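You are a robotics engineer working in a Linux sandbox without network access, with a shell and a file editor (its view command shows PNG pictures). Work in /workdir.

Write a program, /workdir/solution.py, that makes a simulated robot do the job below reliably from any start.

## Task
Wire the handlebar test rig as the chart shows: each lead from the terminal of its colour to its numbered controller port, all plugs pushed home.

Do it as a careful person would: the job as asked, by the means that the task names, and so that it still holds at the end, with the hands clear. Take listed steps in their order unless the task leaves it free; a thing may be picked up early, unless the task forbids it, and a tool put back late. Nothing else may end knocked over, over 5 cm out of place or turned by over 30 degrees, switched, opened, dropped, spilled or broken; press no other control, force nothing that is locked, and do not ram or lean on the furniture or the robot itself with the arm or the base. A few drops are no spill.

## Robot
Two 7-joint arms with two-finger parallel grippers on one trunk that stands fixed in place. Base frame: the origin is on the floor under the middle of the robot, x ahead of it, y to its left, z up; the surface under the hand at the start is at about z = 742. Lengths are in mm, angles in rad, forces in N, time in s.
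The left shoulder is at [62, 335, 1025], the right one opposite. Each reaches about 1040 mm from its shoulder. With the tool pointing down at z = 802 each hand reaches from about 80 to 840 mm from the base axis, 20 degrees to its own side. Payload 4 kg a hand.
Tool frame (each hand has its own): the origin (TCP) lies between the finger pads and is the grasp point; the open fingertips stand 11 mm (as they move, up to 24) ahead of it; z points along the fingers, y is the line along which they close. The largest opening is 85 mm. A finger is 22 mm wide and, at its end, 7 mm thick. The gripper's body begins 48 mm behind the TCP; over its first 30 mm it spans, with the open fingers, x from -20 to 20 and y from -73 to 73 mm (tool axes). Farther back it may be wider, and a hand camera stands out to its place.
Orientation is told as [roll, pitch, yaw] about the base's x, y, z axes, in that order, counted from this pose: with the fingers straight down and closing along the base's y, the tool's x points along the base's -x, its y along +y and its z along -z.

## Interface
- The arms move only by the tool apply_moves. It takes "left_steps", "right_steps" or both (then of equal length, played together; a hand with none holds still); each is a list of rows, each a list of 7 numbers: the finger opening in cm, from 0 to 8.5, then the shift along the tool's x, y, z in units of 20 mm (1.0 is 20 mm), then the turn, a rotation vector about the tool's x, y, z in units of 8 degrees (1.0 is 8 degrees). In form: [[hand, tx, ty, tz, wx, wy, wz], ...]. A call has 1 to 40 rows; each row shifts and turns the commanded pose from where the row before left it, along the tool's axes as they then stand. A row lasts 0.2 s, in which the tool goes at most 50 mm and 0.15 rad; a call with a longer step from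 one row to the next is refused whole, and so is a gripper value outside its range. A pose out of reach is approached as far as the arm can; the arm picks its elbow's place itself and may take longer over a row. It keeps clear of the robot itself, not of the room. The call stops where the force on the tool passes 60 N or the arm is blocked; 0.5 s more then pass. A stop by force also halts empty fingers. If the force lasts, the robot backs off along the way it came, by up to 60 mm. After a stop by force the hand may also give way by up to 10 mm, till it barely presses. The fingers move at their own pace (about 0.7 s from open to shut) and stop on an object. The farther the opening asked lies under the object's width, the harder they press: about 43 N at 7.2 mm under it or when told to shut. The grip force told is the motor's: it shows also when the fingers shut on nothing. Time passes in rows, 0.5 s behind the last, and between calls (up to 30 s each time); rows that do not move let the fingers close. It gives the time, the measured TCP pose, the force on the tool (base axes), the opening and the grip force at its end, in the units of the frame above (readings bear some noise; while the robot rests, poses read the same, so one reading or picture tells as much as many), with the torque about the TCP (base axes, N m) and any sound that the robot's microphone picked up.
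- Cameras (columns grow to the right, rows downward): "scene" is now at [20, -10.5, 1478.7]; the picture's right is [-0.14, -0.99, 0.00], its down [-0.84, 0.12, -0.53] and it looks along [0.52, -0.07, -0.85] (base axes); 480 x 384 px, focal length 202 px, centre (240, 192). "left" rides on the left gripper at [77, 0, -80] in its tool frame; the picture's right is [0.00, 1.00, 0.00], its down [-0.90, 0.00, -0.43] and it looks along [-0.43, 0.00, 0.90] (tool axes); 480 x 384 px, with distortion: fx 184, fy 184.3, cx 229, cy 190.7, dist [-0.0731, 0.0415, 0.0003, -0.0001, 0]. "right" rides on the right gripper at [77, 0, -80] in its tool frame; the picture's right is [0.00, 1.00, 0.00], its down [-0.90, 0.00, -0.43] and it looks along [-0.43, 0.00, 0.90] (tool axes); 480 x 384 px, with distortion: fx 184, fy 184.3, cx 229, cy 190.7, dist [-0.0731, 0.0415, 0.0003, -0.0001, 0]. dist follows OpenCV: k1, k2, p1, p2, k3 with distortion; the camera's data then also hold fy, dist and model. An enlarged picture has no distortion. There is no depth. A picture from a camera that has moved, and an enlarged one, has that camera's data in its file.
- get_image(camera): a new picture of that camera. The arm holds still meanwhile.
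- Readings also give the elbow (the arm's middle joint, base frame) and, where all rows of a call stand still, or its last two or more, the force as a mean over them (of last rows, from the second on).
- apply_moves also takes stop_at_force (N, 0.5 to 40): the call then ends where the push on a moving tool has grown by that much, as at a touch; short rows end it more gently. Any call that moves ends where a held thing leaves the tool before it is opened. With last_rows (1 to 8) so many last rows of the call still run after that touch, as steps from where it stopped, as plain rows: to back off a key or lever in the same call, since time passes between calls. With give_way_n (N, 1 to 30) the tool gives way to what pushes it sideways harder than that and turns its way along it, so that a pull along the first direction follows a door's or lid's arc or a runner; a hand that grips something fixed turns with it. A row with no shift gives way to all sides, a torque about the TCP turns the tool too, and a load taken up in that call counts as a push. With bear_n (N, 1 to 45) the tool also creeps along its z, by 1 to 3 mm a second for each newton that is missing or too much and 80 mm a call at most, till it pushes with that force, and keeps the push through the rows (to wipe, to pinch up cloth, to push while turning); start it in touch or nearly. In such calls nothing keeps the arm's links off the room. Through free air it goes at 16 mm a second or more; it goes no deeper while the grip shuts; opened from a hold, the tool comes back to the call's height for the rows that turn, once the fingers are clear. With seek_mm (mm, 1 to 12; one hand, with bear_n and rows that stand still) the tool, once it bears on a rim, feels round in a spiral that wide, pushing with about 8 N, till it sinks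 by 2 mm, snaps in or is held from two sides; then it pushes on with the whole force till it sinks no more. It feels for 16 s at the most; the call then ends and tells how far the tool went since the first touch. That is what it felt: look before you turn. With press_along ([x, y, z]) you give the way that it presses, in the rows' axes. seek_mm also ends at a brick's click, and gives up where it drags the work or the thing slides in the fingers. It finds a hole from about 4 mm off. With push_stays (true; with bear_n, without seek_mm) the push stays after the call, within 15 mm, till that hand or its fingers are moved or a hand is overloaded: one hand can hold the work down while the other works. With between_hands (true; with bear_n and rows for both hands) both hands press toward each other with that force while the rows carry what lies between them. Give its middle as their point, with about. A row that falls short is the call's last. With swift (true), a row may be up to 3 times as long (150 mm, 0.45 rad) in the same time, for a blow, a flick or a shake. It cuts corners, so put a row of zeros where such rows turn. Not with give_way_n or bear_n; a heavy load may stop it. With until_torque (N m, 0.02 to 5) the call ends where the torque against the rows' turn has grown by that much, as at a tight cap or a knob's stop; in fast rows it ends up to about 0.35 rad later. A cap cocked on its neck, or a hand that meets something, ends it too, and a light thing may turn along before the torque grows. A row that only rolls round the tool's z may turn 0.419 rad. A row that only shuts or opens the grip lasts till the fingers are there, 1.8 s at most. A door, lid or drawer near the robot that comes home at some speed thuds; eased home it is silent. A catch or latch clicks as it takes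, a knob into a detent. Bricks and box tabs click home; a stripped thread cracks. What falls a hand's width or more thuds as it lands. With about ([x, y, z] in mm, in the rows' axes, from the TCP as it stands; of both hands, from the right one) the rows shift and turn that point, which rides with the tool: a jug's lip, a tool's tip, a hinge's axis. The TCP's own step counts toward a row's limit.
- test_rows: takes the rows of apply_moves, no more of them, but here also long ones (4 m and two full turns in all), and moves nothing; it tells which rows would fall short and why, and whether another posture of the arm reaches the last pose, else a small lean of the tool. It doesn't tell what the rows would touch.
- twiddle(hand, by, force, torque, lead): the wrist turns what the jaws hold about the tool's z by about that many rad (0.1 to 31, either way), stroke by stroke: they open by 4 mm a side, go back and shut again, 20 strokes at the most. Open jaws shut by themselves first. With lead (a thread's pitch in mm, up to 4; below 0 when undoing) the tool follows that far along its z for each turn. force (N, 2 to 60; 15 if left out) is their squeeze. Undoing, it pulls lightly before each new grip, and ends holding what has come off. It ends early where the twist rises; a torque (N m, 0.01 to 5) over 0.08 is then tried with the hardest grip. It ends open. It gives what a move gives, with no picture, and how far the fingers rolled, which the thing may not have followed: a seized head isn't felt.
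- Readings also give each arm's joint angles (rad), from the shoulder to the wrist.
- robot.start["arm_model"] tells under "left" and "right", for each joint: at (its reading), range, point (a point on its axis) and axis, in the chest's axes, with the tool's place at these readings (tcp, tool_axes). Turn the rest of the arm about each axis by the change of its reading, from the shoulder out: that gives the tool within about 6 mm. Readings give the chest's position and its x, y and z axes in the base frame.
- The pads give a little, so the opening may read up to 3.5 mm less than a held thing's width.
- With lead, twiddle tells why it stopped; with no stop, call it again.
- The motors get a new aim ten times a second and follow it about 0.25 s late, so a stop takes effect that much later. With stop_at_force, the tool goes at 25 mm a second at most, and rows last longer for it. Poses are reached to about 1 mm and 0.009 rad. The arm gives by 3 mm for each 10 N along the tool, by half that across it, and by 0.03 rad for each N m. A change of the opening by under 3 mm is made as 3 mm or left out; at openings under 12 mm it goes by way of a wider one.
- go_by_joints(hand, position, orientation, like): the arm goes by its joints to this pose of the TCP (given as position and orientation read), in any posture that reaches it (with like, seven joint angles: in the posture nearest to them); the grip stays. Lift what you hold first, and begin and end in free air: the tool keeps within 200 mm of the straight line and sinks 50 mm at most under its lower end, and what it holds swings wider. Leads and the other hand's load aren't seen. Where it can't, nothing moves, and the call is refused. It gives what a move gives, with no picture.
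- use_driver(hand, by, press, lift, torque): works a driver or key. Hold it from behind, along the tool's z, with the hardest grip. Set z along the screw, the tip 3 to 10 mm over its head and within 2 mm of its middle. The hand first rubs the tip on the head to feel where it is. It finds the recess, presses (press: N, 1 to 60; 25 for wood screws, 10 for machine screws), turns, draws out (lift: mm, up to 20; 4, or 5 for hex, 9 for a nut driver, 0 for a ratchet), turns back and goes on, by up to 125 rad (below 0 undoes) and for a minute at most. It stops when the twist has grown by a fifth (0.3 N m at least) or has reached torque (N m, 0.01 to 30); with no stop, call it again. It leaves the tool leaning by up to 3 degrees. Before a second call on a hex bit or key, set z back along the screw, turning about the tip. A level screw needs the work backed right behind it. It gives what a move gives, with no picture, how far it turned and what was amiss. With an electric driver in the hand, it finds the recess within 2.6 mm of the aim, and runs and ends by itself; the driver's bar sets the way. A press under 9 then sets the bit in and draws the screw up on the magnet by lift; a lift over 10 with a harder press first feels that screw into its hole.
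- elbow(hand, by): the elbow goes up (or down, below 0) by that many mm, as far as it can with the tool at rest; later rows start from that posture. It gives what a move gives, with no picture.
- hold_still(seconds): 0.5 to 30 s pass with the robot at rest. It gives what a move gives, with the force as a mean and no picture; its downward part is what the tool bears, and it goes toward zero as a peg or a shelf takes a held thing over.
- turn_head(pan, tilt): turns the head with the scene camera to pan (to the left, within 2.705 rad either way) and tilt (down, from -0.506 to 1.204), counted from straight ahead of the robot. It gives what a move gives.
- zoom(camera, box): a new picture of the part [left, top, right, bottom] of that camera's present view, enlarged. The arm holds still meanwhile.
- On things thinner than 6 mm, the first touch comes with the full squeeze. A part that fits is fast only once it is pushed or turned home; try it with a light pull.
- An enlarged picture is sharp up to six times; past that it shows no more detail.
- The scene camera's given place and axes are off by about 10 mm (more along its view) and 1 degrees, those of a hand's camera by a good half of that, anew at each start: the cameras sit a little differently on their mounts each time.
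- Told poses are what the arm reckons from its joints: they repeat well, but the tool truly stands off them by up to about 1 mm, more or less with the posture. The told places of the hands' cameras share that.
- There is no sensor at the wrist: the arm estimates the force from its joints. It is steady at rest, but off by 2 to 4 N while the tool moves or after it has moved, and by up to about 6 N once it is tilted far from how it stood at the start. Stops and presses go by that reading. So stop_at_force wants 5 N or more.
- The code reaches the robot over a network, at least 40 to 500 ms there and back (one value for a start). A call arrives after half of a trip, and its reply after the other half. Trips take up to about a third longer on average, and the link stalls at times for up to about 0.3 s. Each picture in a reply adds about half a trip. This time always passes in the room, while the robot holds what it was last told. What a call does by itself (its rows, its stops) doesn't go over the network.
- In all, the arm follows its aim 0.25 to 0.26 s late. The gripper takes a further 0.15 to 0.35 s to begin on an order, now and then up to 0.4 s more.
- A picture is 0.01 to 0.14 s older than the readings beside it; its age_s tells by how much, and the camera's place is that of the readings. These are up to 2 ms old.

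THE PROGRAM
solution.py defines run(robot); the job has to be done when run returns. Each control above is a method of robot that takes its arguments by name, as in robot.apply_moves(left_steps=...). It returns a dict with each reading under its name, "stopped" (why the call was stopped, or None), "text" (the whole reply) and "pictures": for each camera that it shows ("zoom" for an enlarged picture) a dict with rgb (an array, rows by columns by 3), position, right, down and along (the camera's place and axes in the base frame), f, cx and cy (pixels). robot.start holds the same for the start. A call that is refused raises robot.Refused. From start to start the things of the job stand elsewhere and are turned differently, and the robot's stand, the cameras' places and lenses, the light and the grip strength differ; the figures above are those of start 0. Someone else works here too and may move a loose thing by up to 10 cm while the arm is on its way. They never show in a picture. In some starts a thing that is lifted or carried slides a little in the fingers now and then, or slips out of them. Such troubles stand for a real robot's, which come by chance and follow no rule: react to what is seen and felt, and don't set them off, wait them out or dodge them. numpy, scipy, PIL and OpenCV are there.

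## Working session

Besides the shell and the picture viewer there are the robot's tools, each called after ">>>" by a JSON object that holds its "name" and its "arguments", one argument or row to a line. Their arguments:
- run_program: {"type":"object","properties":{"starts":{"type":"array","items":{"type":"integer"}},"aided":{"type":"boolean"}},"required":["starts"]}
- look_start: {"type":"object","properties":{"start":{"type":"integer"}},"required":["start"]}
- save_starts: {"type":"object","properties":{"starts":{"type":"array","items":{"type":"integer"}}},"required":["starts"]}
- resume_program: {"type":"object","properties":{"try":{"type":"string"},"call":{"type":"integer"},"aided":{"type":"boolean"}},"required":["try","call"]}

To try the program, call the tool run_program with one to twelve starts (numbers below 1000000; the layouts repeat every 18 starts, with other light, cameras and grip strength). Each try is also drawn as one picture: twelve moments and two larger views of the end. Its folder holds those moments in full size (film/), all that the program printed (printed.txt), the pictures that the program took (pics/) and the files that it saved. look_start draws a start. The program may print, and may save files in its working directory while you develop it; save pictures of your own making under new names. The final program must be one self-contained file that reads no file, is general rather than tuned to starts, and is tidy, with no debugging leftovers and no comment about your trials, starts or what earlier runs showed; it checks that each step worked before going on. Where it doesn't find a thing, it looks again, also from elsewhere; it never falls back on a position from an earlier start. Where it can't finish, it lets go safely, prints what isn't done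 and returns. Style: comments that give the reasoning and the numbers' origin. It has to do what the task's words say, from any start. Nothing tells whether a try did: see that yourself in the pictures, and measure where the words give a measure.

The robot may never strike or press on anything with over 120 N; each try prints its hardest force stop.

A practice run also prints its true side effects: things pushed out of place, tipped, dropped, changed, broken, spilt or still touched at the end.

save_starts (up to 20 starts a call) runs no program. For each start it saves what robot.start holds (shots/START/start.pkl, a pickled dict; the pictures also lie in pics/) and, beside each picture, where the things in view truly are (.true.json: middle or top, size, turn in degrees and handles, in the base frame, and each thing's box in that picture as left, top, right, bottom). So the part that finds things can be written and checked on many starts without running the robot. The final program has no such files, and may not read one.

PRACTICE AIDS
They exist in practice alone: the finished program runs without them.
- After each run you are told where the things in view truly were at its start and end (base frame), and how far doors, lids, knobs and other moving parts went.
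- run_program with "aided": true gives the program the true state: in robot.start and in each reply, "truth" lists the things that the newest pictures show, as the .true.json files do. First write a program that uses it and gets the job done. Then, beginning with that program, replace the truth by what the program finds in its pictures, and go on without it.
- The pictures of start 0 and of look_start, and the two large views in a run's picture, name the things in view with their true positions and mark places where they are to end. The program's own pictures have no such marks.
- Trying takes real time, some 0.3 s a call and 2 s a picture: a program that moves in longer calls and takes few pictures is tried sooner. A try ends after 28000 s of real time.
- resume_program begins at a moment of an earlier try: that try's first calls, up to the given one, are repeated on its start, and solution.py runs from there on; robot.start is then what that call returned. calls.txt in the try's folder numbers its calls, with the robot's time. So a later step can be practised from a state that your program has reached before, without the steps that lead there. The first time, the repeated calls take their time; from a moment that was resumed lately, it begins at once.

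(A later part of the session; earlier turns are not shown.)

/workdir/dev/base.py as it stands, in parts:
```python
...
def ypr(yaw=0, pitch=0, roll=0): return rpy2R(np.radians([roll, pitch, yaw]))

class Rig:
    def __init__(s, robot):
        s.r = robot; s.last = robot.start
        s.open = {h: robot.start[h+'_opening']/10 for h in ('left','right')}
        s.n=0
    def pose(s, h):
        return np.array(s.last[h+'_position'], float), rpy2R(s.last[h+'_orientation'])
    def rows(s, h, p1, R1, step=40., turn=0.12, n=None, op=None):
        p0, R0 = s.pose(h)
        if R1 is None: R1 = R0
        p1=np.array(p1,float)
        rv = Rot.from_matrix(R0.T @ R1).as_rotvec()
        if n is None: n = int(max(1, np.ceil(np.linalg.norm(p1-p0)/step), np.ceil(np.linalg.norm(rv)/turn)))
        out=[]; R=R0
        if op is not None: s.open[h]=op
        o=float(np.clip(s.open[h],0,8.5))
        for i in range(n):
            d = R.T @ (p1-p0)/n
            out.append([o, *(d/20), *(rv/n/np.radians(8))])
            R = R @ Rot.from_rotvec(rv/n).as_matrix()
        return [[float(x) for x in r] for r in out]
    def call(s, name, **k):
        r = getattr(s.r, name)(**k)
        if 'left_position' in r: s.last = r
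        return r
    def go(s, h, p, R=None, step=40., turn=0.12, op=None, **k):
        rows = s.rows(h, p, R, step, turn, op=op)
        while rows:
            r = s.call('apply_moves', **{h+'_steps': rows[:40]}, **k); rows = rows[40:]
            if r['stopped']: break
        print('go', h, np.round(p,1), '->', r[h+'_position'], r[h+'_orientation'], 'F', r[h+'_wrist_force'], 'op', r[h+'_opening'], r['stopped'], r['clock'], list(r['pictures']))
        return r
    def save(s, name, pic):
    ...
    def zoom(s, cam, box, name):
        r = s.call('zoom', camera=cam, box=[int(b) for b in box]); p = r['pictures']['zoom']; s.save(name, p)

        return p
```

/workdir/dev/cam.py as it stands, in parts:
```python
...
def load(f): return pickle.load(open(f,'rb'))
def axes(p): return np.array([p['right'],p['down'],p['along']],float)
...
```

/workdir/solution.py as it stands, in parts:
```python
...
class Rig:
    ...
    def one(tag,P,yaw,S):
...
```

View /workdir/v/a.png

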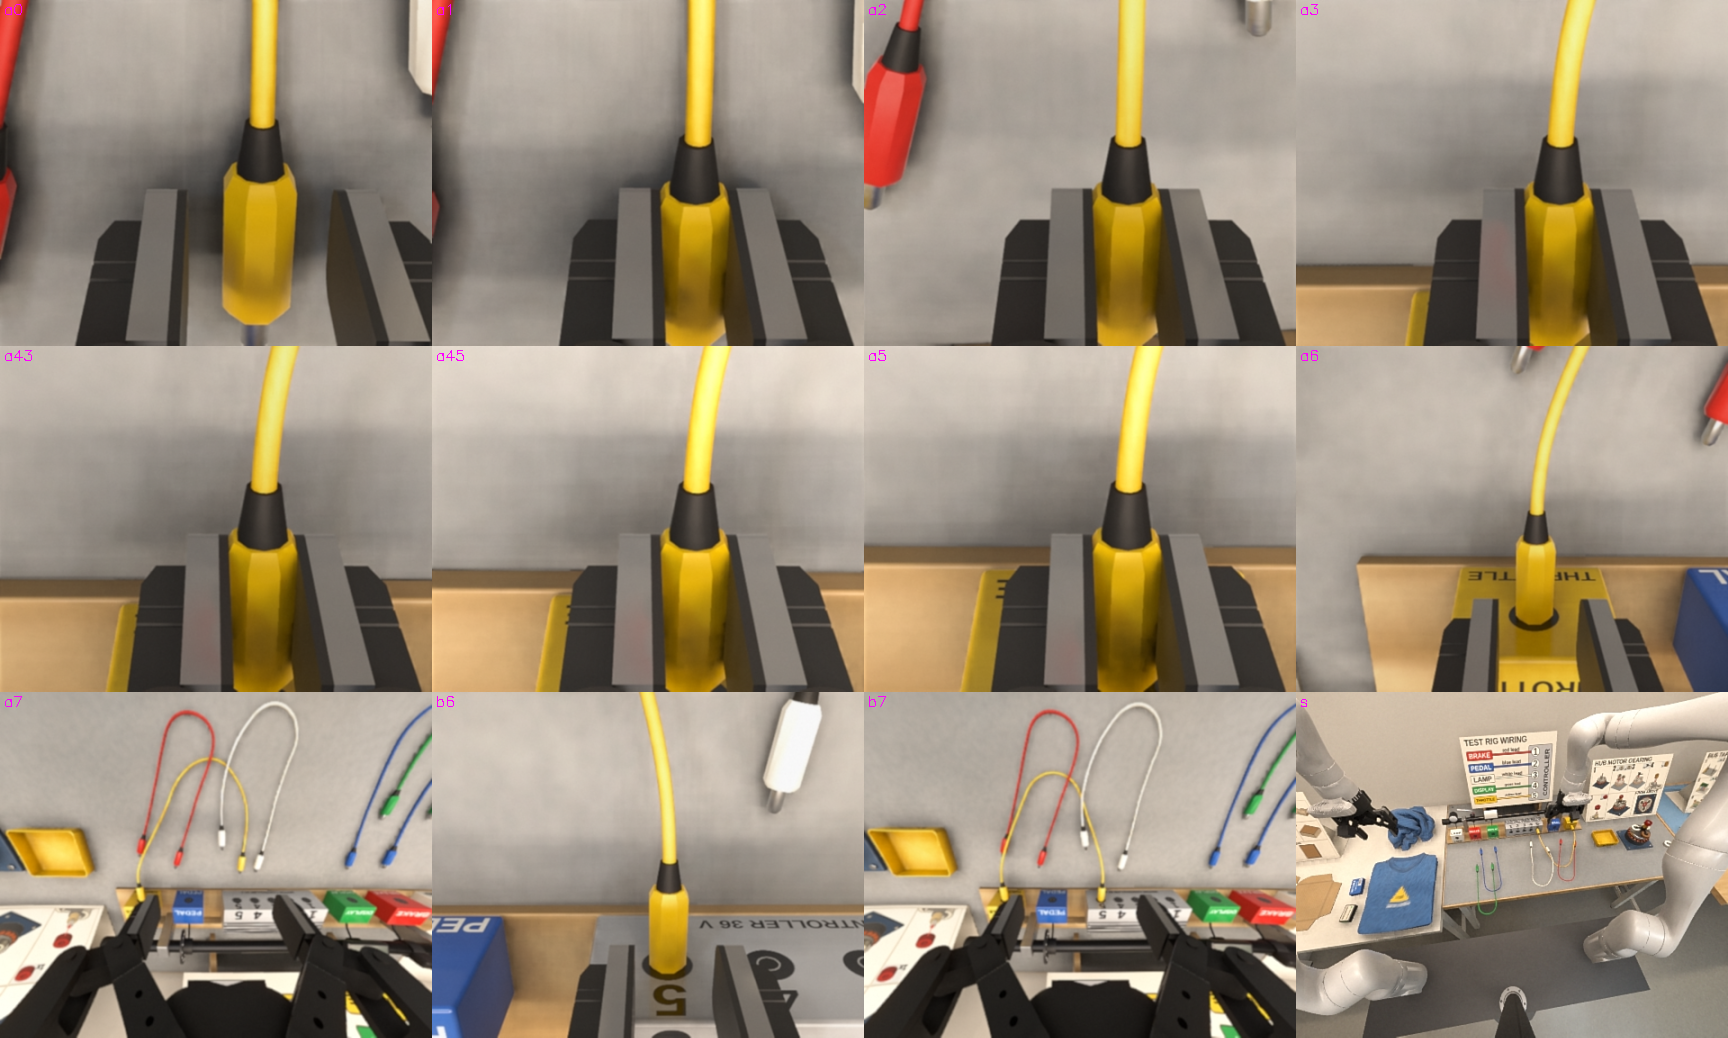

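```bash
cd /workdir; sed -n 8,20p runs/005_start0/calls.txt; python3 - <<'EOF'
s=open('dev/base.py').read()
s=s.replace("        s.n=0\n","        s.cmd={h:s.pose(h) for h in ('left','right')}\n")
s=s.replace("        p0, R0 = s.pose(h)\n        if R1 is None: R1 = R0\n","        p0, R0 = s.cmd[h]\n        if R1 is None: R1 = R0\n        s.cmd[h]=(np.array(p1,float),R1)\n")
s=s.replace("            if r['stopped']: break\n","            if r['stopped']:\n                s.cmd[h]=s.pose(h); break\n")
s=s.replace("        print('go', h,","        if not s.quiet: print('go', h,").replace("class Rig:\n","class Rig:\n    quiet=False\n")
open('dev/base.py','w').write(s)
EOF
cat > dev/e4.py <<'EOF'
def run(robot):
    g = Rig(robot); g.open['right']=0; g.quiet=True; h='right'
    T=np.array([610,-410.9,803.5])
    def tr():
        r=g.call('get_image',camera=h)
        return [(t['centre'],t['yaw'],t['tilt']) for t in r['truth'] if t['name']=='yellow lead plug' and t['centre'][2]>760]
    def test(dy,dz,yaw=0,pitch=0):
        R=ypr(yaw,pitch); tip=np.array([637,-410.9+dy,784+dz]); off=R@(ypr().T@np.array([-27,0,19.5]))
        g.go(h,tip+off+[-5,0,0],R,step=10)
        o=[]
        for d in (4,8,13):
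            r=g.go(h,tip+off+[d,0,0],R,step=3)
            p,Rm=g.pose(h); t=p-Rm@(ypr().T@np.array([-27,0,19.5]))
            o.append('%s F%s'%(np.round(t-[637,-410.9,784],1),r['right_wrist_force']))
            if r['right_wrist_force'][0]<-20: break
        print((dy,dz,yaw,pitch),' | '.join(o))
        g.go(h,tip+off+[-12,0,0],R,step=6)
    for a in [(0,0),(1,0),(2,0),(3,0),(-2,0),(-3,0),(0,1.5),(0,2.5),(0,-1.5),(0,-2.5),(0,0,6,0),(0,0,0,-6)]:
        test(*a)
    print(tr())
    g.go(h,T+[-12,0,0],ypr()); g.zoom(h,[190,200,290,280],'p')
    g.go(h,T+[-2,3.5,1.5],ypr())
    r=g.call('apply_moves',right_steps=[[0]*7]*3,bear_n=25,seek_mm=6,press_along=[-1,0,0])
    print(r['text']); print(tr())
    r=g.call('hold_still',seconds=0.5); print(r['right_position'],r['right_wrist_force'])
EOF
cat dev/base.py dev/e4.py > solution.py
```

```text
8 24.4 s apply_moves
9 25.7 s apply_moves
10 26.7 s hold_still
11 26.8 s zoom
12 28.2 s apply_moves
13 28.2 s zoom
14 30.4 s apply_moves
15 31.5 s apply_moves
16 32.3 s apply_moves
17 32.3 s zoom
18 32.5 s get_image
19 33.3 s apply_moves
20 34.0 s apply_moves
```

>>> {"name": "resume_program", "arguments": {
  "try": "005_start0",
  "call": 16,
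  "aided": true
}}

```text
start 0: the program ran to its end; ended at 107 s after 67 calls; force stops 0; side effects: throttle lead b is still touched; picture: runs/006_start0/film.png
truly, at the start (base frame, mm): white rig lead middle [424.0, -204.0, 745.0]; white lead plug middle [573.0, -186.0, 748.0], turned -100.0 degrees; white lead plug middle [526.0, -260.0, 748.0], turned -88.0 degrees; red rig lead middle [432.0, -333.0, 746.0]; red lead plug middle [566.0, -341.0, 748.0], turned -109.0 degrees; red lead plug middle [542.0, -409.0, 748.0], turned -111.0 degrees; green rig lead middle [339.0, 58.0, 744.0]; green lead plug middle [467.0, 93.0, 748.0], turned -91.0 degrees; green lead plug middle [467.0, 21.0, 748.0], turned -91.0 degrees; blue rig lead middle [435.0, 28.0, 745.0]; blue lead plug middle [562.0, 69.0, 748.0], turned -88.0 degrees; blue lead plug middle [565.0, -3.0, 748.0], turned -88.0 degrees; yellow rig lead middle [444.0, -253.0, 746.0]; yellow lead plug middle [575.0, -220.0, 748.0], turned -89.0 degrees; yellow lead plug middle [569.0, -291.0, 748.0], turned -93.0 degrees; scrap tray middle [552.0, -569.0, 756.0], turned -90.0 degrees
truly, at the end (base frame, mm): white rig lead middle [424.0, -205.0, 745.0]; white lead plug middle [572.0, -186.0, 748.0], turned -99.0 degrees; white lead plug middle [526.0, -260.0, 748.0], turned -86.0 degrees; red rig lead middle [433.0, -333.0, 745.0]; red lead plug middle [566.0, -341.0, 748.0], turned -109.0 degrees; red lead plug middle [542.0, -409.0, 748.0], turned -111.0 degrees; green rig lead middle [339.0, 58.0, 744.0]; green lead plug middle [467.0, 93.0, 748.0], turned -91.0 degrees; green lead plug middle [467.0, 21.0, 748.0], turned -91.0 degrees; blue rig lead middle [435.0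, 28.0, 745.0]; blue lead plug middle [562.0, 69.0, 748.0], turned -88.0 degrees; blue lead plug middle [565.0, -3.0, 748.0], turned -88.0 degrees; yellow rig lead middle [481.0, -310.0, 755.0]; yellow lead plug middle [576.0, -220.0, 748.0], turned -95.0 degrees; yellow lead plug middle [622.0, -411.0, 785.0], turned -90.0 degrees; scrap tray middle [552.0, -569.0, 756.0], turned -90.0 degrees
 F[-15.9, -0.3, 5.5]
(2, 0, 0, 0) [ 2.4 -0.1 -0.4] F[-4.2, -1.7, -0.9] | [ 3.8 -0.2 -0.3] F[-8.0, -2.3, -0.7] | [ 5.4 -0.3 -0.6] F[-16.2, -1.7, 3.8]
(3, 0, 0, 0) [ 2.9 -0.1 -0.4] F[-4.8, -3.0, -0.2] | [ 3.6 -0.2 -0.4] F[-8.5, -1.8, 0.9] | [ 5.6 -0.3 -0.3] F[-15.1, -2.2, 3.7]
(-2, 0, 0, 0) [ 2.4 -0.5 -0.3] F[-4.5, 2.3, 0.0] | [ 4.2 -0.4 -0.3] F[-8.9, 1.9, 0.7] | [ 5.4 -0.3 -0.5] F[-15.9, 3.1, 4.2]
(-3, 0, 0, 0) [ 2.6 -0.5 -0.3] F[-2.3, 2.0, 0.0] | [ 4.  -0.5 -0.6] F[-8.3, 2.4, 1.3] | [ 5.7 -0.3 -0.6] F[-15.9, 1.7, 5.8]
(0, 1.5, 0, 0) [ 2.3 -0.2 -0.6] F[-3.9, 0.2, -1.6] | [ 3.5 -0.3 -0.3] F[-8.4, -0.9, -0.4] | [ 5.  -0.3 -0.6] F[-14.7, 1.0, 1.7]
(0, 2.5, 0, 0) [ 2.5 -0.4 -0.1] F[-2.3, -0.1, -5.0] | [ 3.7 -0.4 -0.2] F[-8.1, 0.1, -3.8] | [ 5.2 -0.3 -0.1] F[-13.6, 0.4, -0.6]
(0, -1.5, 0, 0) [ 2.7 -0.4 -0.4] F[-5.0, 0.3, 1.6] | [ 4.1 -0.4 -0.4] F[-9.3, -0.9, 3.6] | [ 5.6 -0.3 -0.4] F[-16.2, -0.3, 5.9]
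(0, -2.5, 0, 0) [ 1.9 -0.  -2.1] F[-7.0, 0.1, 1.2] | [ 4.3 -0.1 -1.4] F[-9.9, 0.1, 5.0] | [ 5.8 -0.3 -1.5] F[-16.1, 0.4, 7.5]
(0, 0, 6, 0) [ 2.2 -0.3 -1.2] F[-3.0, -0.8, -1.9] | [ 3.8 -0.4 -1.2] F[-9.5, -1.6, 1.3] | [ 4.7 -0.1 -1.3] F[-16.7, -0.4, 3.2]
(0, 0, 0, -6) [ 2.9 -0.4 -1.4] F[-2.9, -0.2, -2.1] | [ 4.  -0.1 -1.3] F[-9.2, -0.4, -1.0] | [ 4.6 -0.3 -1.6] F[-17.9, 0.3, 3.7]
[([600.0, -411.0, 783.0], -90.0, 97)]
clock: 106.2
left_position: [450.1, 350.1, 1050.1]
left_orientation: [-0.002, 0.0, 0.004]
left_wrist_force: [-1.8, 2.0, -0.3]
left_mean force: [-0.52, 2.15, 0.66]
left_ft_torque: [-0.25, -0.11, -0.22]
left_opening: 85.2
left_grip_force: 0.1
left_joint angles: [-0.483, 0.25, -0.55, 1.599, 0.131, 1.332, 3.056]
left_elbow: [145.9, 382.1, 1433.1]
right_position: [621.6, -411.6, 803.5]
right_orientation: [0.018, 0.075, 0.007]
right_wrist_force: [-0.2, -0.6, -1.5]
right_mean force: [-8.67, -0.1, 0.77]
right_ft_torque: [0.0, 0.11, -0.03]
right_opening: 12.0
right_grip_force: 42.8
right_joint angles: [-0.504, 1.045, -0.778, 1.239, 0.689, 1.204, 2.85]
right_elbow: [372.9, -510.9, 1240.1]
right joints allow a turn about the tool's z of: [6.283, -0.349]
the right tool went since the first touch: [10.5, -3.9, -1.8]
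chest position: [0.0, -0.1, 1024.8]
chest axes: [[1.0, 0.0001, 0.0], [-0.0001, 1.0, 0.0], [0.0, 0.0, 1.0]]
head pan, tilt: [-0.136, 1.016]
heard: snap
stopped in row 3 (right hand): it sank and bears again, or is held from two sides; the commanded pose is now the measured one
[([622.0, -411.0, 785.0], -90.0, 87)]
[621.6, -411.7, 803.5] [-2.3, -0.4, -0.2]
```

```bash
cd /workdir; d=$(ls -d runs/* | tail -1); cut -c1-400 $d/printed.txt | head -13
```

```text
(0, 0, 0, 0) [ 2.6 -0.3 -0.3] F[-4.0, -0.9, -0.1] | [ 3.6 -0.3  0.1] F[-8.7, -0.4, 1.9] | [ 5.8 -0.1 -0.3] F[-15.4, 0.8, 3.8]
(1, 0, 0, 0) [ 2.3 -0.3 -0.2] F[-4.2, -0.4, -0.3] | [ 3.6 -0.4 -0.3] F[-8.2, -1.6, 1.5] | [ 5.7 -0.3 -0.4] F[-15.9, -0.3, 5.5]
(2, 0, 0, 0) [ 2.4 -0.1 -0.4] F[-4.2, -1.7, -0.9] | [ 3.8 -0.2 -0.3] F[-8.0, -2.3, -0.7] | [ 5.4 -0.3 -0.6] F[-16.2, -1.7, 3.8]
(3, 0, 0, 0) [ 2.9 -0.1 -0.4] F[-4.8, -3.0, -0.2] | [ 3.6 -0.2 -0.4] F[-8.5, -1.8, 0.9] | [ 5.6 -0.3 -0.3] F[-15.1, -2.2, 3.7]
(-2, 0, 0, 0) [ 2.4 -0.5 -0.3] F[-4.5, 2.3, 0.0] | [ 4.2 -0.4 -0.3] F[-8.9, 1.9, 0.7] | [ 5.4 -0.3 -0.5] F[-15.9, 3.1, 4.2]
(-3, 0, 0, 0) [ 2.6 -0.5 -0.3] F[-2.3, 2.0, 0.0] | [ 4.  -0.5 -0.6] F[-8.3, 2.4, 1.3] | [ 5.7 -0.3 -0.6] F[-15.9, 1.7, 5.8]
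(0, 1.5, 0, 0) [ 2.3 -0.2 -0.6] F[-3.9, 0.2, -1.6] | [ 3.5 -0.3 -0.3] F[-8.4, -0.9, -0.4] | [ 5.  -0.3 -0.6] F[-14.7, 1.0, 1.7]
(0, 2.5, 0, 0) [ 2.5 -0.4 -0.1] F[-2.3, -0.1, -5.0] | [ 3.7 -0.4 -0.2] F[-8.1, 0.1, -3.8] | [ 5.2 -0.3 -0.1] F[-13.6, 0.4, -0.6]
(0, -1.5, 0, 0) [ 2.7 -0.4 -0.4] F[-5.0, 0.3, 1.6] | [ 4.1 -0.4 -0.4] F[-9.3, -0.9, 3.6] | [ 5.6 -0.3 -0.4] F[-16.2, -0.3, 5.9]
(0, -2.5, 0, 0) [ 1.9 -0.  -2.1] F[-7.0, 0.1, 1.2] | [ 4.3 -0.1 -1.4] F[-9.9, 0.1, 5.0] | [ 5.8 -0.3 -1.5] F[-16.1, 0.4, 7.5]
(0, 0, 6, 0) [ 2.2 -0.3 -1.2] F[-3.0, -0.8, -1.9] | [ 3.8 -0.4 -1.2] F[-9.5, -1.6, 1.3] | [ 4.7 -0.1 -1.3] F[-16.7, -0.4, 3.2]
(0, 0, 0, -6) [ 2.9 -0.4 -1.4] F[-2.9, -0.2, -2.1] | [ 4.  -0.1 -1.3] F[-9.2, -0.4, -1.0] | [ 4.6 -0.3 -1.6] F[-17.9, 0.3, 3.7]
[([600.0, -411.0, 783.0], -90.0, 97)]
```

```bash
cd /workdir; cat > dev/e5.py <<'EOF'
def run(robot):
    g = Rig(robot); g.quiet=True
    g.go('right', [400, -520, 1000], ypr(-20))
    g.go('left', [480, 200, 850], ypr())
    print(g.last['left_joint angles'], g.last['left_elbow'])
    h='left'
    def test(p,yaw,pitch=0,show=False):
        c=g.cmd[h]
        rows=g.rows(h,p,ypr(yaw,pitch),step=60,turn=.2); g.cmd[h]=c
        r=robot.test_rows(**{h+'_steps':rows})
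        if show: print(p,yaw,{k:v for k,v in r.items() if k not in('pictures',)})
        return r['text']
    test([600,100,800],0,show=True)
    test([600,-300,800],0,show=True)
    test([500,300,770],-60,show=True)
    for y in (400,300,200,100,0,-100,-200):
        for x in (450,560,670):
            o=[]
            for yaw in (-90,-60,-40,-20,0,90,150):
                t=test([x,y,770],yaw)
                o.append('.' if 'short' in t else '#')
            print(x,y,''.join(o))
    g.go(h,[560,340,800],ypr(0)); print(g.last['left_joint angles'], g.last['left_elbow'],g.last['left_orientation'])
    g.go(h,[560,340,800],ypr(-20)); print(g.last['left_joint angles'], g.last['left_elbow'],g.last['left_orientation'])
    r=g.go(h,[560,340,800],ypr(-60)); print(r['text'])
    r=g.go(h,[560,340,800],ypr(-20)); print(r['text'])
EOF
cat dev/base.py dev/e5.py > solution.py
```

```text
(no output)
```

>>> {"name": "run_program", "arguments": {
  "starts": [2]
}}

```text
start 2: the program ran to its end; ended at 45 s after 156 calls; force stops 0; side effects: none; picture: runs/007_start2/film.png
truly, at the start (base frame, mm): white rig lead middle [439.0, -96.0, 745.0]; white lead plug middle [537.0, -6.0, 748.0], turned -63.0 degrees; white lead plug middle [570.0, -70.0, 748.0], turned -63.0 degrees; red rig lead middle [438.0, -278.0, 745.0]; red lead plug middle [570.0, -263.0, 748.0], turned -95.0 degrees; red lead plug middle [559.0, -333.0, 748.0], turned -100.0 degrees; green rig lead middle [440.0, 224.0, 745.0]; green lead plug middle [569.0, 259.0, 748.0], turned -91.0 degrees; green lead plug middle [568.0, 187.0, 748.0], turned -91.0 degrees; blue rig lead middle [343.0, 72.0, 744.0]; blue lead plug middle [469.0, 118.0, 748.0], turned -86.0 degrees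; blue lead plug middle [474.0, 46.0, 748.0], turned -86.0 degrees; yellow rig lead middle [440.0, -201.0, 745.0]; yellow lead plug middle [548.0, -122.0, 748.0], turned -69.0 degrees; yellow lead plug middle [572.0, -188.0, 748.0], turned -74.0 degrees; scrap tray middle [552.0, -469.0, 756.0], turned -90.0 degrees
truly, at the end (base frame, mm): white rig lead middle [439.0, -96.0, 745.0]; white lead plug middle [537.0, -6.0, 748.0], turned -63.0 degrees; white lead plug middle [570.0, -70.0, 748.0], turned -63.0 degrees; red rig lead middle [438.0, -278.0, 745.0]; red lead plug middle [570.0, -263.0, 748.0], turned -95.0 degrees; red lead plug middle [559.0, -333.0, 748.0], turned -100.0 degrees; green rig lead middle [440.0, 224.0, 745.0]; green lead plug middle [569.0, 259.0, 748.0], turned -91.0 degrees; green lead plug middle [568.0, 187.0, 748.0], turned -91.0 degrees; blue rig lead middle [343.0, 72.0, 744.0]; blue lead plug middle [469.0, 118.0, 748.0], turned -86.0 degrees; blue lead plug middle [474.0, 46.0, 748.0], turned -86.0 degrees; yellow rig lead middle [440.0, -201.0, 745.0]; yellow lead plug middle [548.0, -122.0, 748.0], turned -69.0 degrees; yellow lead plug middle [572.0, -188.0, 748.0], turned -74.0 degrees; red knurled nut middle [532.0, -629.0, 859.0], turned -90.0 degrees
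the last pose from here; it does with the tool turned by [-0.367, -0.367, 0.0] rad about the base axes)'}
[500, 300, 770] -60 {'stopped': None, 'text': 'every row is in reach', 'every row is in reach': ''}
450 400 ..#####
560 400 ..#####
670 400 ...####
450 300 .######
560 300 ..#####
670 300 ...####
450 200 .######
560 200 .######
670 200 ..#####
450 100 #######
560 100 .######
670 100 ..#####
450 0 #######
560 0 .######
670 0 ..#####
450 -100 .######
560 -100 .######
670 -100 .......
450 -200 .######
560 -200 ..#####
670 -200 .......
[-0.412, 0.855, -0.661, 1.621, 0.635, 0.894, 2.648] [346.0, 463.0, 1304.0] [-0.002, 0.002, 0.002]
[-0.466, 0.892, -0.766, 1.62, 0.733, 0.937, 2.923] [347.1, 482.0, 1292.0] [0.0, -0.002, -0.349]
clock: 42.8
left_position: [560.6, 339.7, 800.3]
left_orientation: [-0.002, -0.004, -0.893]
left_wrist_force: [-0.2, 0.8, -0.5]
left_ft_torque: [-0.31, -0.14, -0.1]
left_opening: 85.3
left_grip_force: 0.0
left_joint angles: [-0.621, 1.634, -1.888, 1.613, 1.62, 1.887, 3.061]
left_elbow: [394.1, 586.1, 1004.9]
left hand out of reach, approached as far as the arm can: row 6 (row 6: joint 7 at its end (1 is at the shoulder); short by 0.0 mm and 0.122 rad)
right_position: [400.8, -519.5, 999.7]
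right_orientation: [0.002, -0.002, -0.347]
right_wrist_force: [-1.0, 0.9, -0.8]
right_ft_torque: [0.11, -0.15, 0.0]
right_opening: 85.3
right_grip_force: 0.2
right_joint angles: [-1.129, 0.349, -0.829, 1.714, 0.274, 1.197, 3.025]
right_elbow: [112.9, -458.9, 1421.9]
left joints allow a turn about the tool's z of: [0.0, -6.109]
chest position: [0.1, 0.0, 1024.8]
chest axes: [[1.0, 0.0, 0.0], [0.0, 1.0, 0.0], [0.0, 0.0, 1.0]]
head pan, tilt: [-0.073, 1.012]
clock: 44.7
left_position: [560.2, 340.2, 800.1]
left_orientation: [0.002, -0.002, -0.199]
left_wrist_force: [0.4, 0.2, -0.8]
left_ft_torque: [-0.03, -0.02, -0.15]
left_opening: 85.3
left_grip_force: 0.0
left_joint angles: [-0.66, 1.492, -1.7, 1.614, 1.489, 1.695, 2.375]
left_elbow: [384.0, 597.0, 1064.1]
right_position: [400.8, -519.5, 999.7]
right_orientation: [0.002, -0.002, -0.347]
right_wrist_force: [-1.0, 0.8, -1.2]
right_ft_torque: [0.1, -0.13, -0.01]
right_opening: 85.3
right_grip_force: 0.0
right_joint angles: [-1.129, 0.349, -0.829, 1.714, 0.274, 1.197, 3.025]
right_elbow: [112.9, -458.9, 1421.9]
left joints allow a turn about the tool's z of: [0.698, -6.283]
chest position: [0.1, 0.0, 1024.8]
chest axes: [[1.0, 0.0, 0.0], [0.0, 1.0, 0.0], [0.0, 0.0, 1.0]]
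head pan, tilt: [-0.073, 1.012]
```

```bash
cd /workdir; d=$(ls -d runs/* | tail -1); cut -c1-700 $d/printed.txt | grep -v "^right_\|^chest\|^head"
```

```text
[-0.164, 0.67, -0.709, 1.796, 0.55, 0.883, 2.344] [312.9, 378.9, 1357.0]
[600, 100, 800] 0 {'stopped': None, 'text': 'every row is in reach', 'every row is in reach': ''}
[600, -300, 800] 0 {'stopped': None, 'text': 'left hand would fall short: row 8, 9 (row 8: joint 4 at its end (1 is at the shoulder); short by 57.0 mm and 0.0 rad; no clear posture reaches the last pose from here; it does with the tool turned by [-0.367, -0.367, 0.0] rad about the base axes)', 'left hand would fall short': 'row 8, 9 (row 8: joint 4 at its end (1 is at the shoulder); short by 57.0 mm and 0.0 rad; no clear posture reaches the last pose from here; it does with the tool turned by [-0.367, -0.367, 0.0] rad about the base axes)'}
[500, 300, 770] -60 {'stopped': None, 'text': 'every row is in reach', 'every row is in reach': ''}
450 400 ..#####
560 400 ..#####
670 400 ...####
450 300 .######
560 300 ..#####
670 300 ...####
450 200 .######
560 200 .######
670 200 ..#####
450 100 #######
560 100 .######
670 100 ..#####
450 0 #######
560 0 .######
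670 0 ..#####
450 -100 .######
560 -100 .######
670 -100 .......
450 -200 .######
560 -200 ..#####
670 -200 .......
[-0.412, 0.855, -0.661, 1.621, 0.635, 0.894, 2.648] [346.0, 463.0, 1304.0] [-0.002, 0.002, 0.002]
[-0.466, 0.892, -0.766, 1.62, 0.733, 0.937, 2.923] [347.1, 482.0, 1292.0] [0.0, -0.002, -0.349]
clock: 42.8
left_position: [560.6, 339.7, 800.3]
left_orientation: [-0.002, -0.004, -0.893]
left_wrist_force: [-0.2, 0.8, -0.5]
left_ft_torque: [-0.31, -0.14, -0.1]
left_opening: 85.3
left_grip_force: 0.0
left_joint angles: [-0.621, 1.634, -1.888, 1.613, 1.62, 1.887, 3.061]
left_elbow: [394.1, 586.1, 1004.9]
left hand out of reach, approached as far as the arm can: row 6 (row 6: joint 7 at its end (1 is at the shoulder); short by 0.0 mm and 0.122 rad)
left joints allow a turn about the tool's z of: [0.0, -6.109]
clock: 44.7
left_position: [560.2, 340.2, 800.1]
left_orientation: [0.002, -0.002, -0.199]
left_wrist_force: [0.4, 0.2, -0.8]
left_ft_torque: [-0.03, -0.02, -0.15]
left_opening: 85.3
left_grip_force: 0.0
left_joint angles: [-0.66, 1.492, -1.7, 1.614, 1.489, 1.695, 2.375]
left_elbow: [384.0, 597.0, 1064.1]
left joints allow a turn about the tool's z of: [0.698, -6.283]
```

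```bash
cd /workdir; mkdir -p src; cat > src/10_head.py <<'EOF'
"""Wire the handlebar test rig as its chart shows."""
import itertools
from dataclasses import dataclass

import cv2
import numpy as np
from scipy import ndimage
from scipy.optimize import least_squares
from scipy.spatial.transform import Rotation

HANDS = ("left", "right")
SIDE = {"left": 1, "right": -1}
UP = np.array([0.0, 0.0, 1.0])
BENCH_GUESS = 742.0
TERMINALS = {"white": 340.0, "red": 250.0, "green": 160.0, "blue": -160.0, "yellow": -250.0}
PORTS = {1: 68.0, 2: 34.0, 3: 0.0, 4: -34.0, 5: -68.0}
SOCKETS = {**TERMINALS, **PORTS}
COLOURS = tuple(TERMINALS)
SOCKET_HEIGHT = 42.0
SOCKET_RADIUS = 8.0
FINGERTIP = 24.0


class Trouble(Exception):
    """A step did not work out."""


def heading(yaw):
    return np.array([np.cos(yaw), np.sin(yaw), 0.0])


def leftward(yaw):
    return np.array([-np.sin(yaw), np.cos(yaw), 0.0])


def wrap(angle):
    return (angle + np.pi) % (2 * np.pi) - np.pi


@dataclass
class Rig:
    """Where the rig stands: the mouth of port 3, and the way that plugs go in."""
    origin: np.ndarray
    yaw: float

    def point(self, inward, left, up=0.0):
        return self.origin + inward * heading(self.yaw) + left * leftward(self.yaw) + up * UP

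    def socket(self, name):
        return self.point(0.0, SOCKETS[name])

    def local(self, points):
        return (points - self.origin) @ np.array([heading(self.yaw), leftward(self.yaw), UP]).T

    @property
    def bench(self):
        return self.origin[2] - SOCKET_HEIGHT
EOF
cat > src/20_view.py <<'EOF'


# ---------------------------------------------------------------- pictures

class View:
    """A picture with its camera. `mount` corrects the told place: a shift (mm) and a
    rotation vector, both in the camera's own axes, so it holds wherever the camera goes."""

    def __init__(self, picture, mount=np.zeros(6)):
        self.picture = picture
        self.rgb = picture["rgb"]
        told = np.array([picture["right"], picture["down"], picture["along"]], float)
        self.position = picture["position"] + mount[:3] @ told
        self.axes = Rotation.from_rotvec(mount[3:]).as_matrix() @ told
        self.focal = np.array([picture["f"], picture.get("fy", picture["f"])])
        self.centre = np.array([picture["cx"], picture["cy"]])
        self.dist = np.array(picture.get("dist", np.zeros(5)), float)

    def project(self, points):
        local = (points - self.position) @ self.axes.T
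        depth = np.maximum(local[..., 2], 1e-3)
        x, y = local[..., 0] / depth, local[..., 1] / depth
        k1, k2, p1, p2, k3 = self.dist
        r2 = x * x + y * y
        radial = 1 + r2 * (k1 + r2 * (k2 + r2 * k3))
        bent = np.stack([x * radial + 2 * p1 * x * y + p2 * (r2 + 2 * x * x),
                         y * radial + 2 * p2 * x * y + p1 * (r2 + 2 * y * y)], -1)
        return bent * self.focal + self.centre

    def onto_level(self, points, z):
        """Where the lines of sight through these points meet the level z."""
        sight = points - self.position
        return self.position + sight * (z - self.position[2]) / sight[..., 2:]

    def sample(self, grid):
        """The picture at a grid of points in the room, and which of them it shows."""
        pixels = np.clip(self.project(grid) - 0.5, -1e4, 1e4).astype(np.float32)
        rows, columns = self.rgb.shape[:2]
        shown = ((pixels >= 0) & (pixels <= [columns - 1, rows - 1])).all(-1)
        image = cv2.remap(self.rgb, pixels, None, cv2.INTER_LINEAR, borderMode=cv2.BORDER_REPLICATE)
        return image.astype(np.float32), shown


def plane_grid(origin, row_axis, row_span, column_axis, column_span, step):
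    rows = np.arange(row_span[0], row_span[1] + step / 2, step)
    columns = np.arange(column_span[0], column_span[1] + step / 2, step)
    return origin + rows[:, None, None] * row_axis + columns[None, :, None] * column_axis


def at(grid, row, column):
    """The point of a regular grid at a fractional index."""
    return grid[0, 0] + row * (grid[1, 0] - grid[0, 0]) + column * (grid[0, 1] - grid[0, 0])


def ramp(value, low, high):
    return np.clip((value - low) / (high - low), 0.0, 1.0).astype(np.float32)


def balanced(image, where):
    """Takes out the colour cast: bench, wall and chart are grey, and they fill most of a view."""
    pixels = image[where]
    top = pixels.max(-1)
    grey = pixels[(top > 50) & (top < 250) & (pixels.min(-1) > 0.6 * top)]
    if len(grey) < 50:
        return image
    cast = np.median(grey / grey.mean(-1, keepdims=True), axis=0)
    return image / cast.astype(np.float32)


def hues(image):
    """How surely (0 to 1) each pixel has each of the four strong colours."""
    red, green, blue = np.moveaxis(image, -1, 0)
    top = image.max(-1) + 12.0
    return {
        "red": ramp((red - np.maximum(green, blue)) / top, 0.15, 0.40) * ramp(green / top, 0.65, 0.5),
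        "yellow": ramp((np.minimum(red, green) - blue) / top, 0.20, 0.45) * ramp(green / top, 0.45, 0.6),
        "green": ramp((green - np.maximum(red, blue)) / top, 0.08, 0.25),
        "blue": ramp((blue - np.maximum(red, green)) / top, 0.10, 0.28),
    }
EOF
cat > src/30_rig.py <<'EOF'


# ---------------------------------------------------------------- finding the rig

def rough_rig(view):
    """Finds the rig, to a few cm, by the pattern of its four coloured terminal blocks."""
    step = 5.0
    level = np.array([0.0, 0.0, BENCH_GUESS + SOCKET_HEIGHT])
    best_score, best = 0.0, None
    for yaw in np.radians(np.arange(-30, 31, 2)):
        grid = plane_grid(level, heading(yaw), (250, 1000), leftward(yaw), (-900, 900), step)
        image, shown = view.sample(grid)
        colours = hues(balanced(image, shown))
        score = 1.0
        for name, strength in colours.items():
            block = cv2.blur(strength * shown, (9, 13))
            beside = cv2.blur(strength * shown, (33, 13))
            score = score * np.roll(np.clip(block - beside, 0.02, 1), -int(TERMINALS[name] / step), axis=1)
        row, column = np.unravel_index(score.argmax(), score.shape)
        if score[row, column] > best_score:
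            best_score, best = score[row, column], Rig(grid[row, column] - 15 * heading(yaw), yaw)
    return best if best_score ** 0.25 > 0.12 else None


def dark_discs(view, rig):
    """Points on the rig's front plane where the picture shows a disc like a socket's."""
    step = 0.5
    grid = plane_grid(rig.origin, UP, (-60, 60), leftward(rig.yaw), (-320, 410), step)
    image, shown = view.sample(grid)
    light = cv2.GaussianBlur(np.log(image.max(-1) + 10), (0, 0), 1.0)
    radius = np.hypot(*np.mgrid[-21:22, -21:22]) * step
    pattern = ramp(radius, SOCKET_RADIUS - 1, SOCKET_RADIUS + 1) + 0.3 * np.exp(-(radius - 3.5) ** 2)
    inside = (radius < SOCKET_RADIUS + 2.5).astype(np.float32)
    inside /= inside.sum()
    pattern = (pattern - (pattern * inside).sum()).astype(np.float32)
    spread = cv2.filter2D(light ** 2, -1, inside) - cv2.filter2D(light, -1, inside) ** 2
    match = cv2.filter2D(light, -1, pattern * inside) / np.sqrt((spread + 1e-3) * (pattern ** 2 * inside).sum())
    match *= ndimage.minimum_filter(shown, 43)
    peaks = np.argwhere((match > 0.6) & (match == ndimage.maximum_filter(match, 21)))

    turn = np.linspace(0, 2 * np.pi, 48, endpoint=False)
    oval = np.stack([turn * 0 + 1, np.sin(turn), np.cos(turn), np.sin(2 * turn), np.cos(2 * turn)], 1)
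    reach = np.arange(SOCKET_RADIUS - 2.5, SOCKET_RADIUS + 2.6, 0.125) / step
    discs = []
    for row, column in peaks.astype(float):
        for _ in range(3):
            spokes = ndimage.map_coordinates(
                light, [row + np.outer(np.sin(turn), reach), column + np.outer(np.cos(turn), reach)], order=1)
            rise = np.gradient(spokes, axis=1)
            rise = np.maximum(rise - 0.5 * rise.max(1, keepdims=True), 0) + 1e-9
            edge = (rise * reach).sum(1) / rise.sum(1)
            fit = np.linalg.lstsq(oval, edge, rcond=None)[0]
            row, column = row + fit[1], column + fit[2]
        if (edge - oval @ fit).std() * step < 0.3:
            discs.append(at(grid, row, column))
    return np.array(discs).reshape(-1, 3)


def find_sockets(view, rig, doubt):
    """{socket: pixel}. Every pair of discs is tried as every pair of sockets; the pairing that
    explains most discs wins. The ports repeat every 34 mm, so a tie counts as not found."""
    discs = dark_discs(view, rig)
    flat = rig.local(view.onto_level(discs, rig.origin[2]))
    spots = flat[:, 1] + 1j * flat[:, 0]
    names = sorted(SOCKETS, key=SOCKETS.get)
    places = np.array([SOCKETS[name] for name in names])
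    pairings = set()
    for i, j in itertools.permutations(range(len(spots)), 2):
        for a, b in itertools.combinations(range(len(places)), 2):
            stretch = (spots[j] - spots[i]) / (places[b] - places[a])
            if abs(stretch - 1) > 0.2 or abs(spots[i] - places[a]) > doubt:
                continue
            miss = np.abs((spots[i] + stretch * (places - places[a]))[:, None] - spots)
            pairings.add(tuple((k, miss[k].argmin()) for k in range(len(places)) if miss[k].min() < 3.0))
    ranked = sorted(pairings, key=len, reverse=True)
    if not ranked or len(ranked[0]) < 4:
        return {}
    if any(len(other) == len(ranked[0]) and not set(other) & set(ranked[0]) for other in ranked[1:]):
        return {}
    return {names[k]: view.project(discs[i]) for k, i in ranked[0]}


def adjust(sightings, rig, rig_doubt, mount_doubt):
    """The camera's mount and the rig's place that best explain the sockets seen.
    sightings: [(picture, {socket: pixel})]. Also gives the typical miss left, in mm."""
    def misses(x):
        moved = Rig(rig.origin + x[6:9], rig.yaw + x[9])
        out = []
        for picture, seen in sightings:
            view = View(picture, x[:6])
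            points = np.array([moved.socket(name) for name in seen])
            scale = np.linalg.norm(points - view.position, axis=1, keepdims=True) / view.focal
            out.append(((view.project(points) - list(seen.values())) * scale).ravel())
        return np.concatenate(out)

    noise = 0.3
    doubt = np.repeat([mount_doubt, mount_doubt / 570, rig_doubt, rig_doubt / 300], [3, 3, 3, 1])
    x = least_squares(lambda x: np.r_[misses(x) / noise, x / doubt], np.zeros(10),
                      x_scale=doubt, loss="soft_l1", f_scale=2.0).x
    return x[:6], Rig(rig.origin + x[6:9], rig.yaw + x[9]), np.sqrt(np.mean(misses(x) ** 2))
EOF
cat > dev/lib.py <<'EOF'
import glob,json,pickle,sys,time
_src=''.join(open(f).read() for f in sorted(glob.glob('/workdir/src/*.py')))
exec(compile(_src,'core','exec'))
np.set_printoptions(precision=2,suppress=True,linewidth=170)
def loadpic(f):
    d=json.load(open(f[:-4]+'.json'))
    d={k:(np.array(v) if isinstance(v,list) else v) for k,v in d.items()}
    d['rgb']=cv2.imread(f)[:,:,::-1].copy()
    return d
EOF
cat > dev/t1.py <<'EOF'
exec(open('dev/lib.py').read())
for s in range(18):
    d=pickle.load(open(f'shots/{s}/start.pkl','rb'))
    t=time.time(); print(s,rough_rig(View(d['pictures']['scene'])),round(time.time()-t,2))
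rig=Rig(np.array([650,-150,784.]),0.02)
S=[]
for f in [f'runs/003_start0/{n}.pkl' for n in 's1 s2 s3 s4 r0 r1 r2 r3 r4'.split()]+[f'runs/004_start0/c{k}.pkl' for k in range(10)]:
    p=pickle.load(open(f,'rb'));t=time.time()
    so=find_sockets(View(p),rig,45); print(f[-6:],len(dark_discs(View(p),rig)),list(so),round(time.time()-t,2))
    if so and f[-6]!='s': S.append((p,so))
print(adjust(S,rig,50,6))
EOF
python3 dev/t1.py
```

```text
0 Rig(origin=array([ 646.07, -162.55,  784.  ]), yaw=np.float64(0.03490658503988659)) 0.45
1 Rig(origin=array([686.15, -21.07, 784.  ]), yaw=np.float64(0.03490658503988659)) 0.41
2 Rig(origin=array([650., -50., 784.]), yaw=np.float64(0.0)) 0.44
3 Rig(origin=array([ 636.95, -187.89,  784.  ]), yaw=np.float64(0.03490658503988659)) 0.41
4 Rig(origin=array([648.03, -67.66, 784.  ]), yaw=np.float64(-0.03490658503988659)) 0.43
5 Rig(origin=array([652.74, -67.26, 784.  ]), yaw=np.float64(0.03490658503988659)) 0.45
6 Rig(origin=array([630.,  55., 784.]), yaw=np.float64(0.0)) 0.45
7 Rig(origin=array([625., -90., 784.]), yaw=np.float64(0.0)) 0.44
8 Rig(origin=array([633.92, -42.15, 784.  ]), yaw=np.float64(-0.03490658503988659)) 0.46
9 Rig(origin=array([608.76, -46.27, 784.  ]), yaw=np.float64(-0.03490658503988659)) 0.43
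10 Rig(origin=array([660., -60., 784.]), yaw=np.float64(0.0)) 0.44
11 Rig(origin=array([640., -60., 784.]), yaw=np.float64(0.0)) 0.45
12 Rig(origin=array([ 690., -165.,  784.]), yaw=np.float64(0.0)) 0.45
13 Rig(origin=array([627.24, -53.14, 784.  ]), yaw=np.float64(0.03490658503988659)) 0.46
14 Rig(origin=array([ 694.12, -105.84,  784.  ]), yaw=np.float64(0.03490658503988659)) 0.45
15 Rig(origin=array([645., -70., 784.]), yaw=np.float64(0.0)) 0.45
16 Rig(origin=array([629.79, -16.99, 784.  ]), yaw=np.float64(-0.03490658503988659)) 0.44
17 Rig(origin=array([655., -25., 784.]), yaw=np.float64(0.0)) 0.44
s1.pkl 10 ['yellow', 'blue', 5, 4, 3, 2, 1, 'green', 'red', 'white'] 0.23
s2.pkl 3 [] 0.18
s3.pkl 7 ['blue', 5, 4, 3, 2, 1, 'green'] 0.18
s4.pkl 4 ['yellow', 'blue', 5, 4] 0.19
r0.pkl 11 ['yellow', 'blue', 5, 4, 3, 2, 1, 'green', 'red', 'white'] 0.19
r1.pkl 6 [5, 4, 3, 2, 1, 'green'] 0.18
r2.pkl 7 ['blue', 5, 4, 3, 2, 1, 'green'] 0.18
r3.pkl 4 [] 0.18
r4.pkl 5 ['yellow', 5, 4, 3, 'green'] 0.19
c0.pkl 5 ['blue', 5, 4, 1, 'green'] 0.18
c1.pkl 5 ['blue', 5, 4, 1, 'green'] 0.18
c2.pkl 2 [] 0.19
c3.pkl 5 ['blue', 5, 4, 1, 'green'] 0.19
c4.pkl 4 ['blue', 5, 4, 'white'] 0.19
c5.pkl 4 ['yellow', 'blue', 1, 'green'] 0.18
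c6.pkl 4 [5, 'green', 'red', 'white'] 0.18
c7.pkl 5 ['yellow', 'blue', 5, 2, 1] 0.18
c8.pkl 4 ['yellow', 5, 4, 3] 0.18
c9.pkl 5 [3, 2, 1, 'red', 'white'] 0.19
(array([-8.22, -0.05, -7.42, -0.  , -0.  ,  0.  ]), Rig(origin=array([ 636.97, -160.62,  784.14]), yaw=np.float64(0.0017995581218764843)), np.float64(0.3324743128708653))
```

```bash
cd /workdir; cat > src/50_arm.py <<'EOF'


# ---------------------------------------------------------------- moving

FINGERS_DOWN = np.diag([-1.0, 1.0, -1.0])
EASY_POSTURE = [-0.7, 0.35, -0.7, 1.6, 0.25, 1.3, 2.5]


def tool_axes(yaw, pitch=0.0, roll=0.0):
    return Rotation.from_euler("xyz", [roll, pitch, yaw]).as_matrix() @ FINGERS_DOWN


class Arm:
    """One arm with its gripper and camera."""

    def __init__(self, robot, name):
        self.robot, self.name = robot, name
        self.reply = robot.start
        self.aim = self.pose
        self.jaws = 85.0
        self.mount = np.zeros(6)
        self.rig = None
        self.parked = False

    def read(self, what):
        return np.array(self.reply[f"{self.name}_{what}"], float)

    @property
    def pose(self):
        roll, pitch, yaw = self.read("orientation")
        return self.read("position"), tool_axes(yaw, pitch, roll)

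    def rows(self, path, step, turn):
        rows = []
        position, axes = self.aim
        for goal, goal_axes in path:
            twist = Rotation.from_matrix(axes.T @ goal_axes).as_rotvec()
            count = int(max(np.linalg.norm(goal - position) / step, np.linalg.norm(twist) / turn)) + 1
            for _ in range(count):
                shift = axes.T @ (goal - position) / count
                rows.append([float(v) for v in (self.jaws / 10, *shift / 20, *np.degrees(twist) / count / 8)])
                axes = axes @ Rotation.from_rotvec(twist / count).as_matrix()
            position = goal
        return rows

    def can_follow(self, path):
        reply = self.robot.test_rows(**{f"{self.name}_steps": self.rows(path, 150.0, 0.5)})
        return "fall short" not in reply["text"]

    def move(self, *path, step=40.0, jaws=None, **options):
        """Goes through the poses in straight lines. Tells whether it got to the last one."""
        if jaws is not None:
            self.jaws = jaws
        self.parked = False
        rows = self.rows(path, step, 0.12)
        for first in range(0, len(rows), 40):
            self.reply = self.robot.apply_moves(**{f"{self.name}_steps": rows[first:first + 40]}, **options)
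            if self.reply["stopped"] or "out of reach" in self.reply["text"]:
                self.aim = self.pose
                return False
        self.aim = path[-1]
        return True

    def shift(self, by, **options):
        return self.move((self.aim[0] + by, self.aim[1]), **options)

    def park(self):
        if self.parked:
            return
        side = SIDE[self.name]
        position, yaw = np.array([430.0, side * 430.0, 1030.0]), side * 0.45
        lifted = np.r_[self.aim[0][:2], max(self.aim[0][2], 930.0)]
        if not self.move((lifted, self.aim[1]), (position, tool_axes(yaw)), step=48.0) or \
                np.abs(self.read("joint angles") - EASY_POSTURE).max() > 0.8:
            self.reply = self.robot.go_by_joints(hand=self.name, position=position.tolist(),
                                                 orientation=[0.0, 0.0, yaw], like=EASY_POSTURE)
            self.aim = (position, tool_axes(yaw))
        self.parked = True

    def look(self):
        self.reply = self.robot.get_image(camera=self.name)
        return View(self.reply["pictures"][self.name], self.mount)


def zoom_box(view, points):
    """The smallest box of the picture's shape that holds the points."""
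    pixels = view.project(points)
    size = np.array(view.rgb.shape[1::-1], float)
    half = size * np.clip((np.ptp(pixels, axis=0) / size).max(), 1 / 6, 1) / 2
    middle = np.clip((pixels.min(0) + pixels.max(0)) / 2, half, size - half)
    return [int(round(v)) for v in (*(middle - half), *(middle + half))]
EOF
cat > dev/e6.py <<'EOF'
import pickle
def run(robot):
    arms={h:Arm(robot,h) for h in HANDS}
    D={}
    for a in arms.values():
        a.park(); print(a.name,a.read('joint angles'),a.read('elbow'),a.reply['clock'])
    r=robot.get_image(camera='scene'); sc=View(r['pictures']['scene']); D['scene']=(sc.picture,r['truth'])
    rig=rough_rig(sc); print(rig)
    def zs(pts,name):
        r=robot.zoom(camera='scene',box=zoom_box(sc,np.array(pts))); D[name]=(r['pictures']['zoom'],r['truth']); return r['pictures']['zoom']
    p=zs([rig.point(i,l,u) for i,u in((-30,-40),(200,400)) for l in(-300,390)],'chart')
    so=find_sockets(View(p),rig,45); print(list(so))
    zs([rig.point(i,l,-42) for i in(-380,30) for l in(-30,520)],'ovl')
    zs([rig.point(i,l,-42) for i in(-380,30) for l in(-460,90)],'ovr')
    truth=[t for t in D['scene'][1] if 'plug' in t['name']]
    for a in arms.values():
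        s=SIDE[a.name]; S=[]; g=rig; doubt=50
        for k,(i,l,u,yaw,pitch,roll) in enumerate([(-110,90,90,0,-20,0),(-70,110,30,0,0,0),(-70,20,30,35,-10,0),(-70,90,45,10,-10,25),(-70,90,45,10,-10,-25),(-80,170,30,0,-30,0)]):
            ok=a.move((g.point(i,s*l,u),tool_axes(g.yaw+s*np.radians(yaw),np.radians(pitch),np.radians(roll))))
            v=a.look(); so=find_sockets(v,g,doubt); D[f'{a.name}{k}']=(v.picture,None)
            if so:
                S.append((v.picture,so)); a.mount,g,e=adjust(S,rig,50,6); doubt=16
            print(a.name,k,ok,len(so),np.round(a.mount[:3],1),np.round(np.degrees(a.mount[3:]),2),np.round(g.origin,1),round(np.degrees(g.yaw),2),round(e,2),a.read('joint angles')[-1])
        a.rig=g; D[a.name+'cal']=(a.mount,g.origin,g.yaw)
        a.move((g.point(-100,s*100,120),tool_axes(0)),jaws=26)
        mine=sorted(truth,key=lambda t:-s*t['centre'][1])[:5]
        for k,t in enumerate(mine[::2]):
            P=np.array(t['centre']);y=np.radians(t['yaw']+90)
            a.move((P+77*heading(y)+110*UP,tool_axes(y)))
            v=a.look(); D[f'{a.name}n{k}']=(v.picture,a.reply['truth'])
            r=robot.zoom(camera=a.name,box=zoom_box(v,np.array([P+i*heading(y)+j*leftward(y) for i in(-70,60) for j in(-60,60)]))); D[f'{a.name}z{k}']=(r['pictures']['zoom'],r['truth'])
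            a.move((P-3*heading(y)+70*UP,tool_axes(y)))
            v=View(v.picture); r=robot.zoom(camera=a.name,box=[169,110,289,206]); D[f'{a.name}l{k}']=(r['pictures']['zoom'],r['truth'])
        a.park(); print(a.name,a.read('joint angles'),a.read('elbow'),a.reply['clock'])
    pickle.dump(D,open('D.pkl','wb'))
EOF
cat src/*.py dev/e6.py > solution.py
```

```text
(no output)
```

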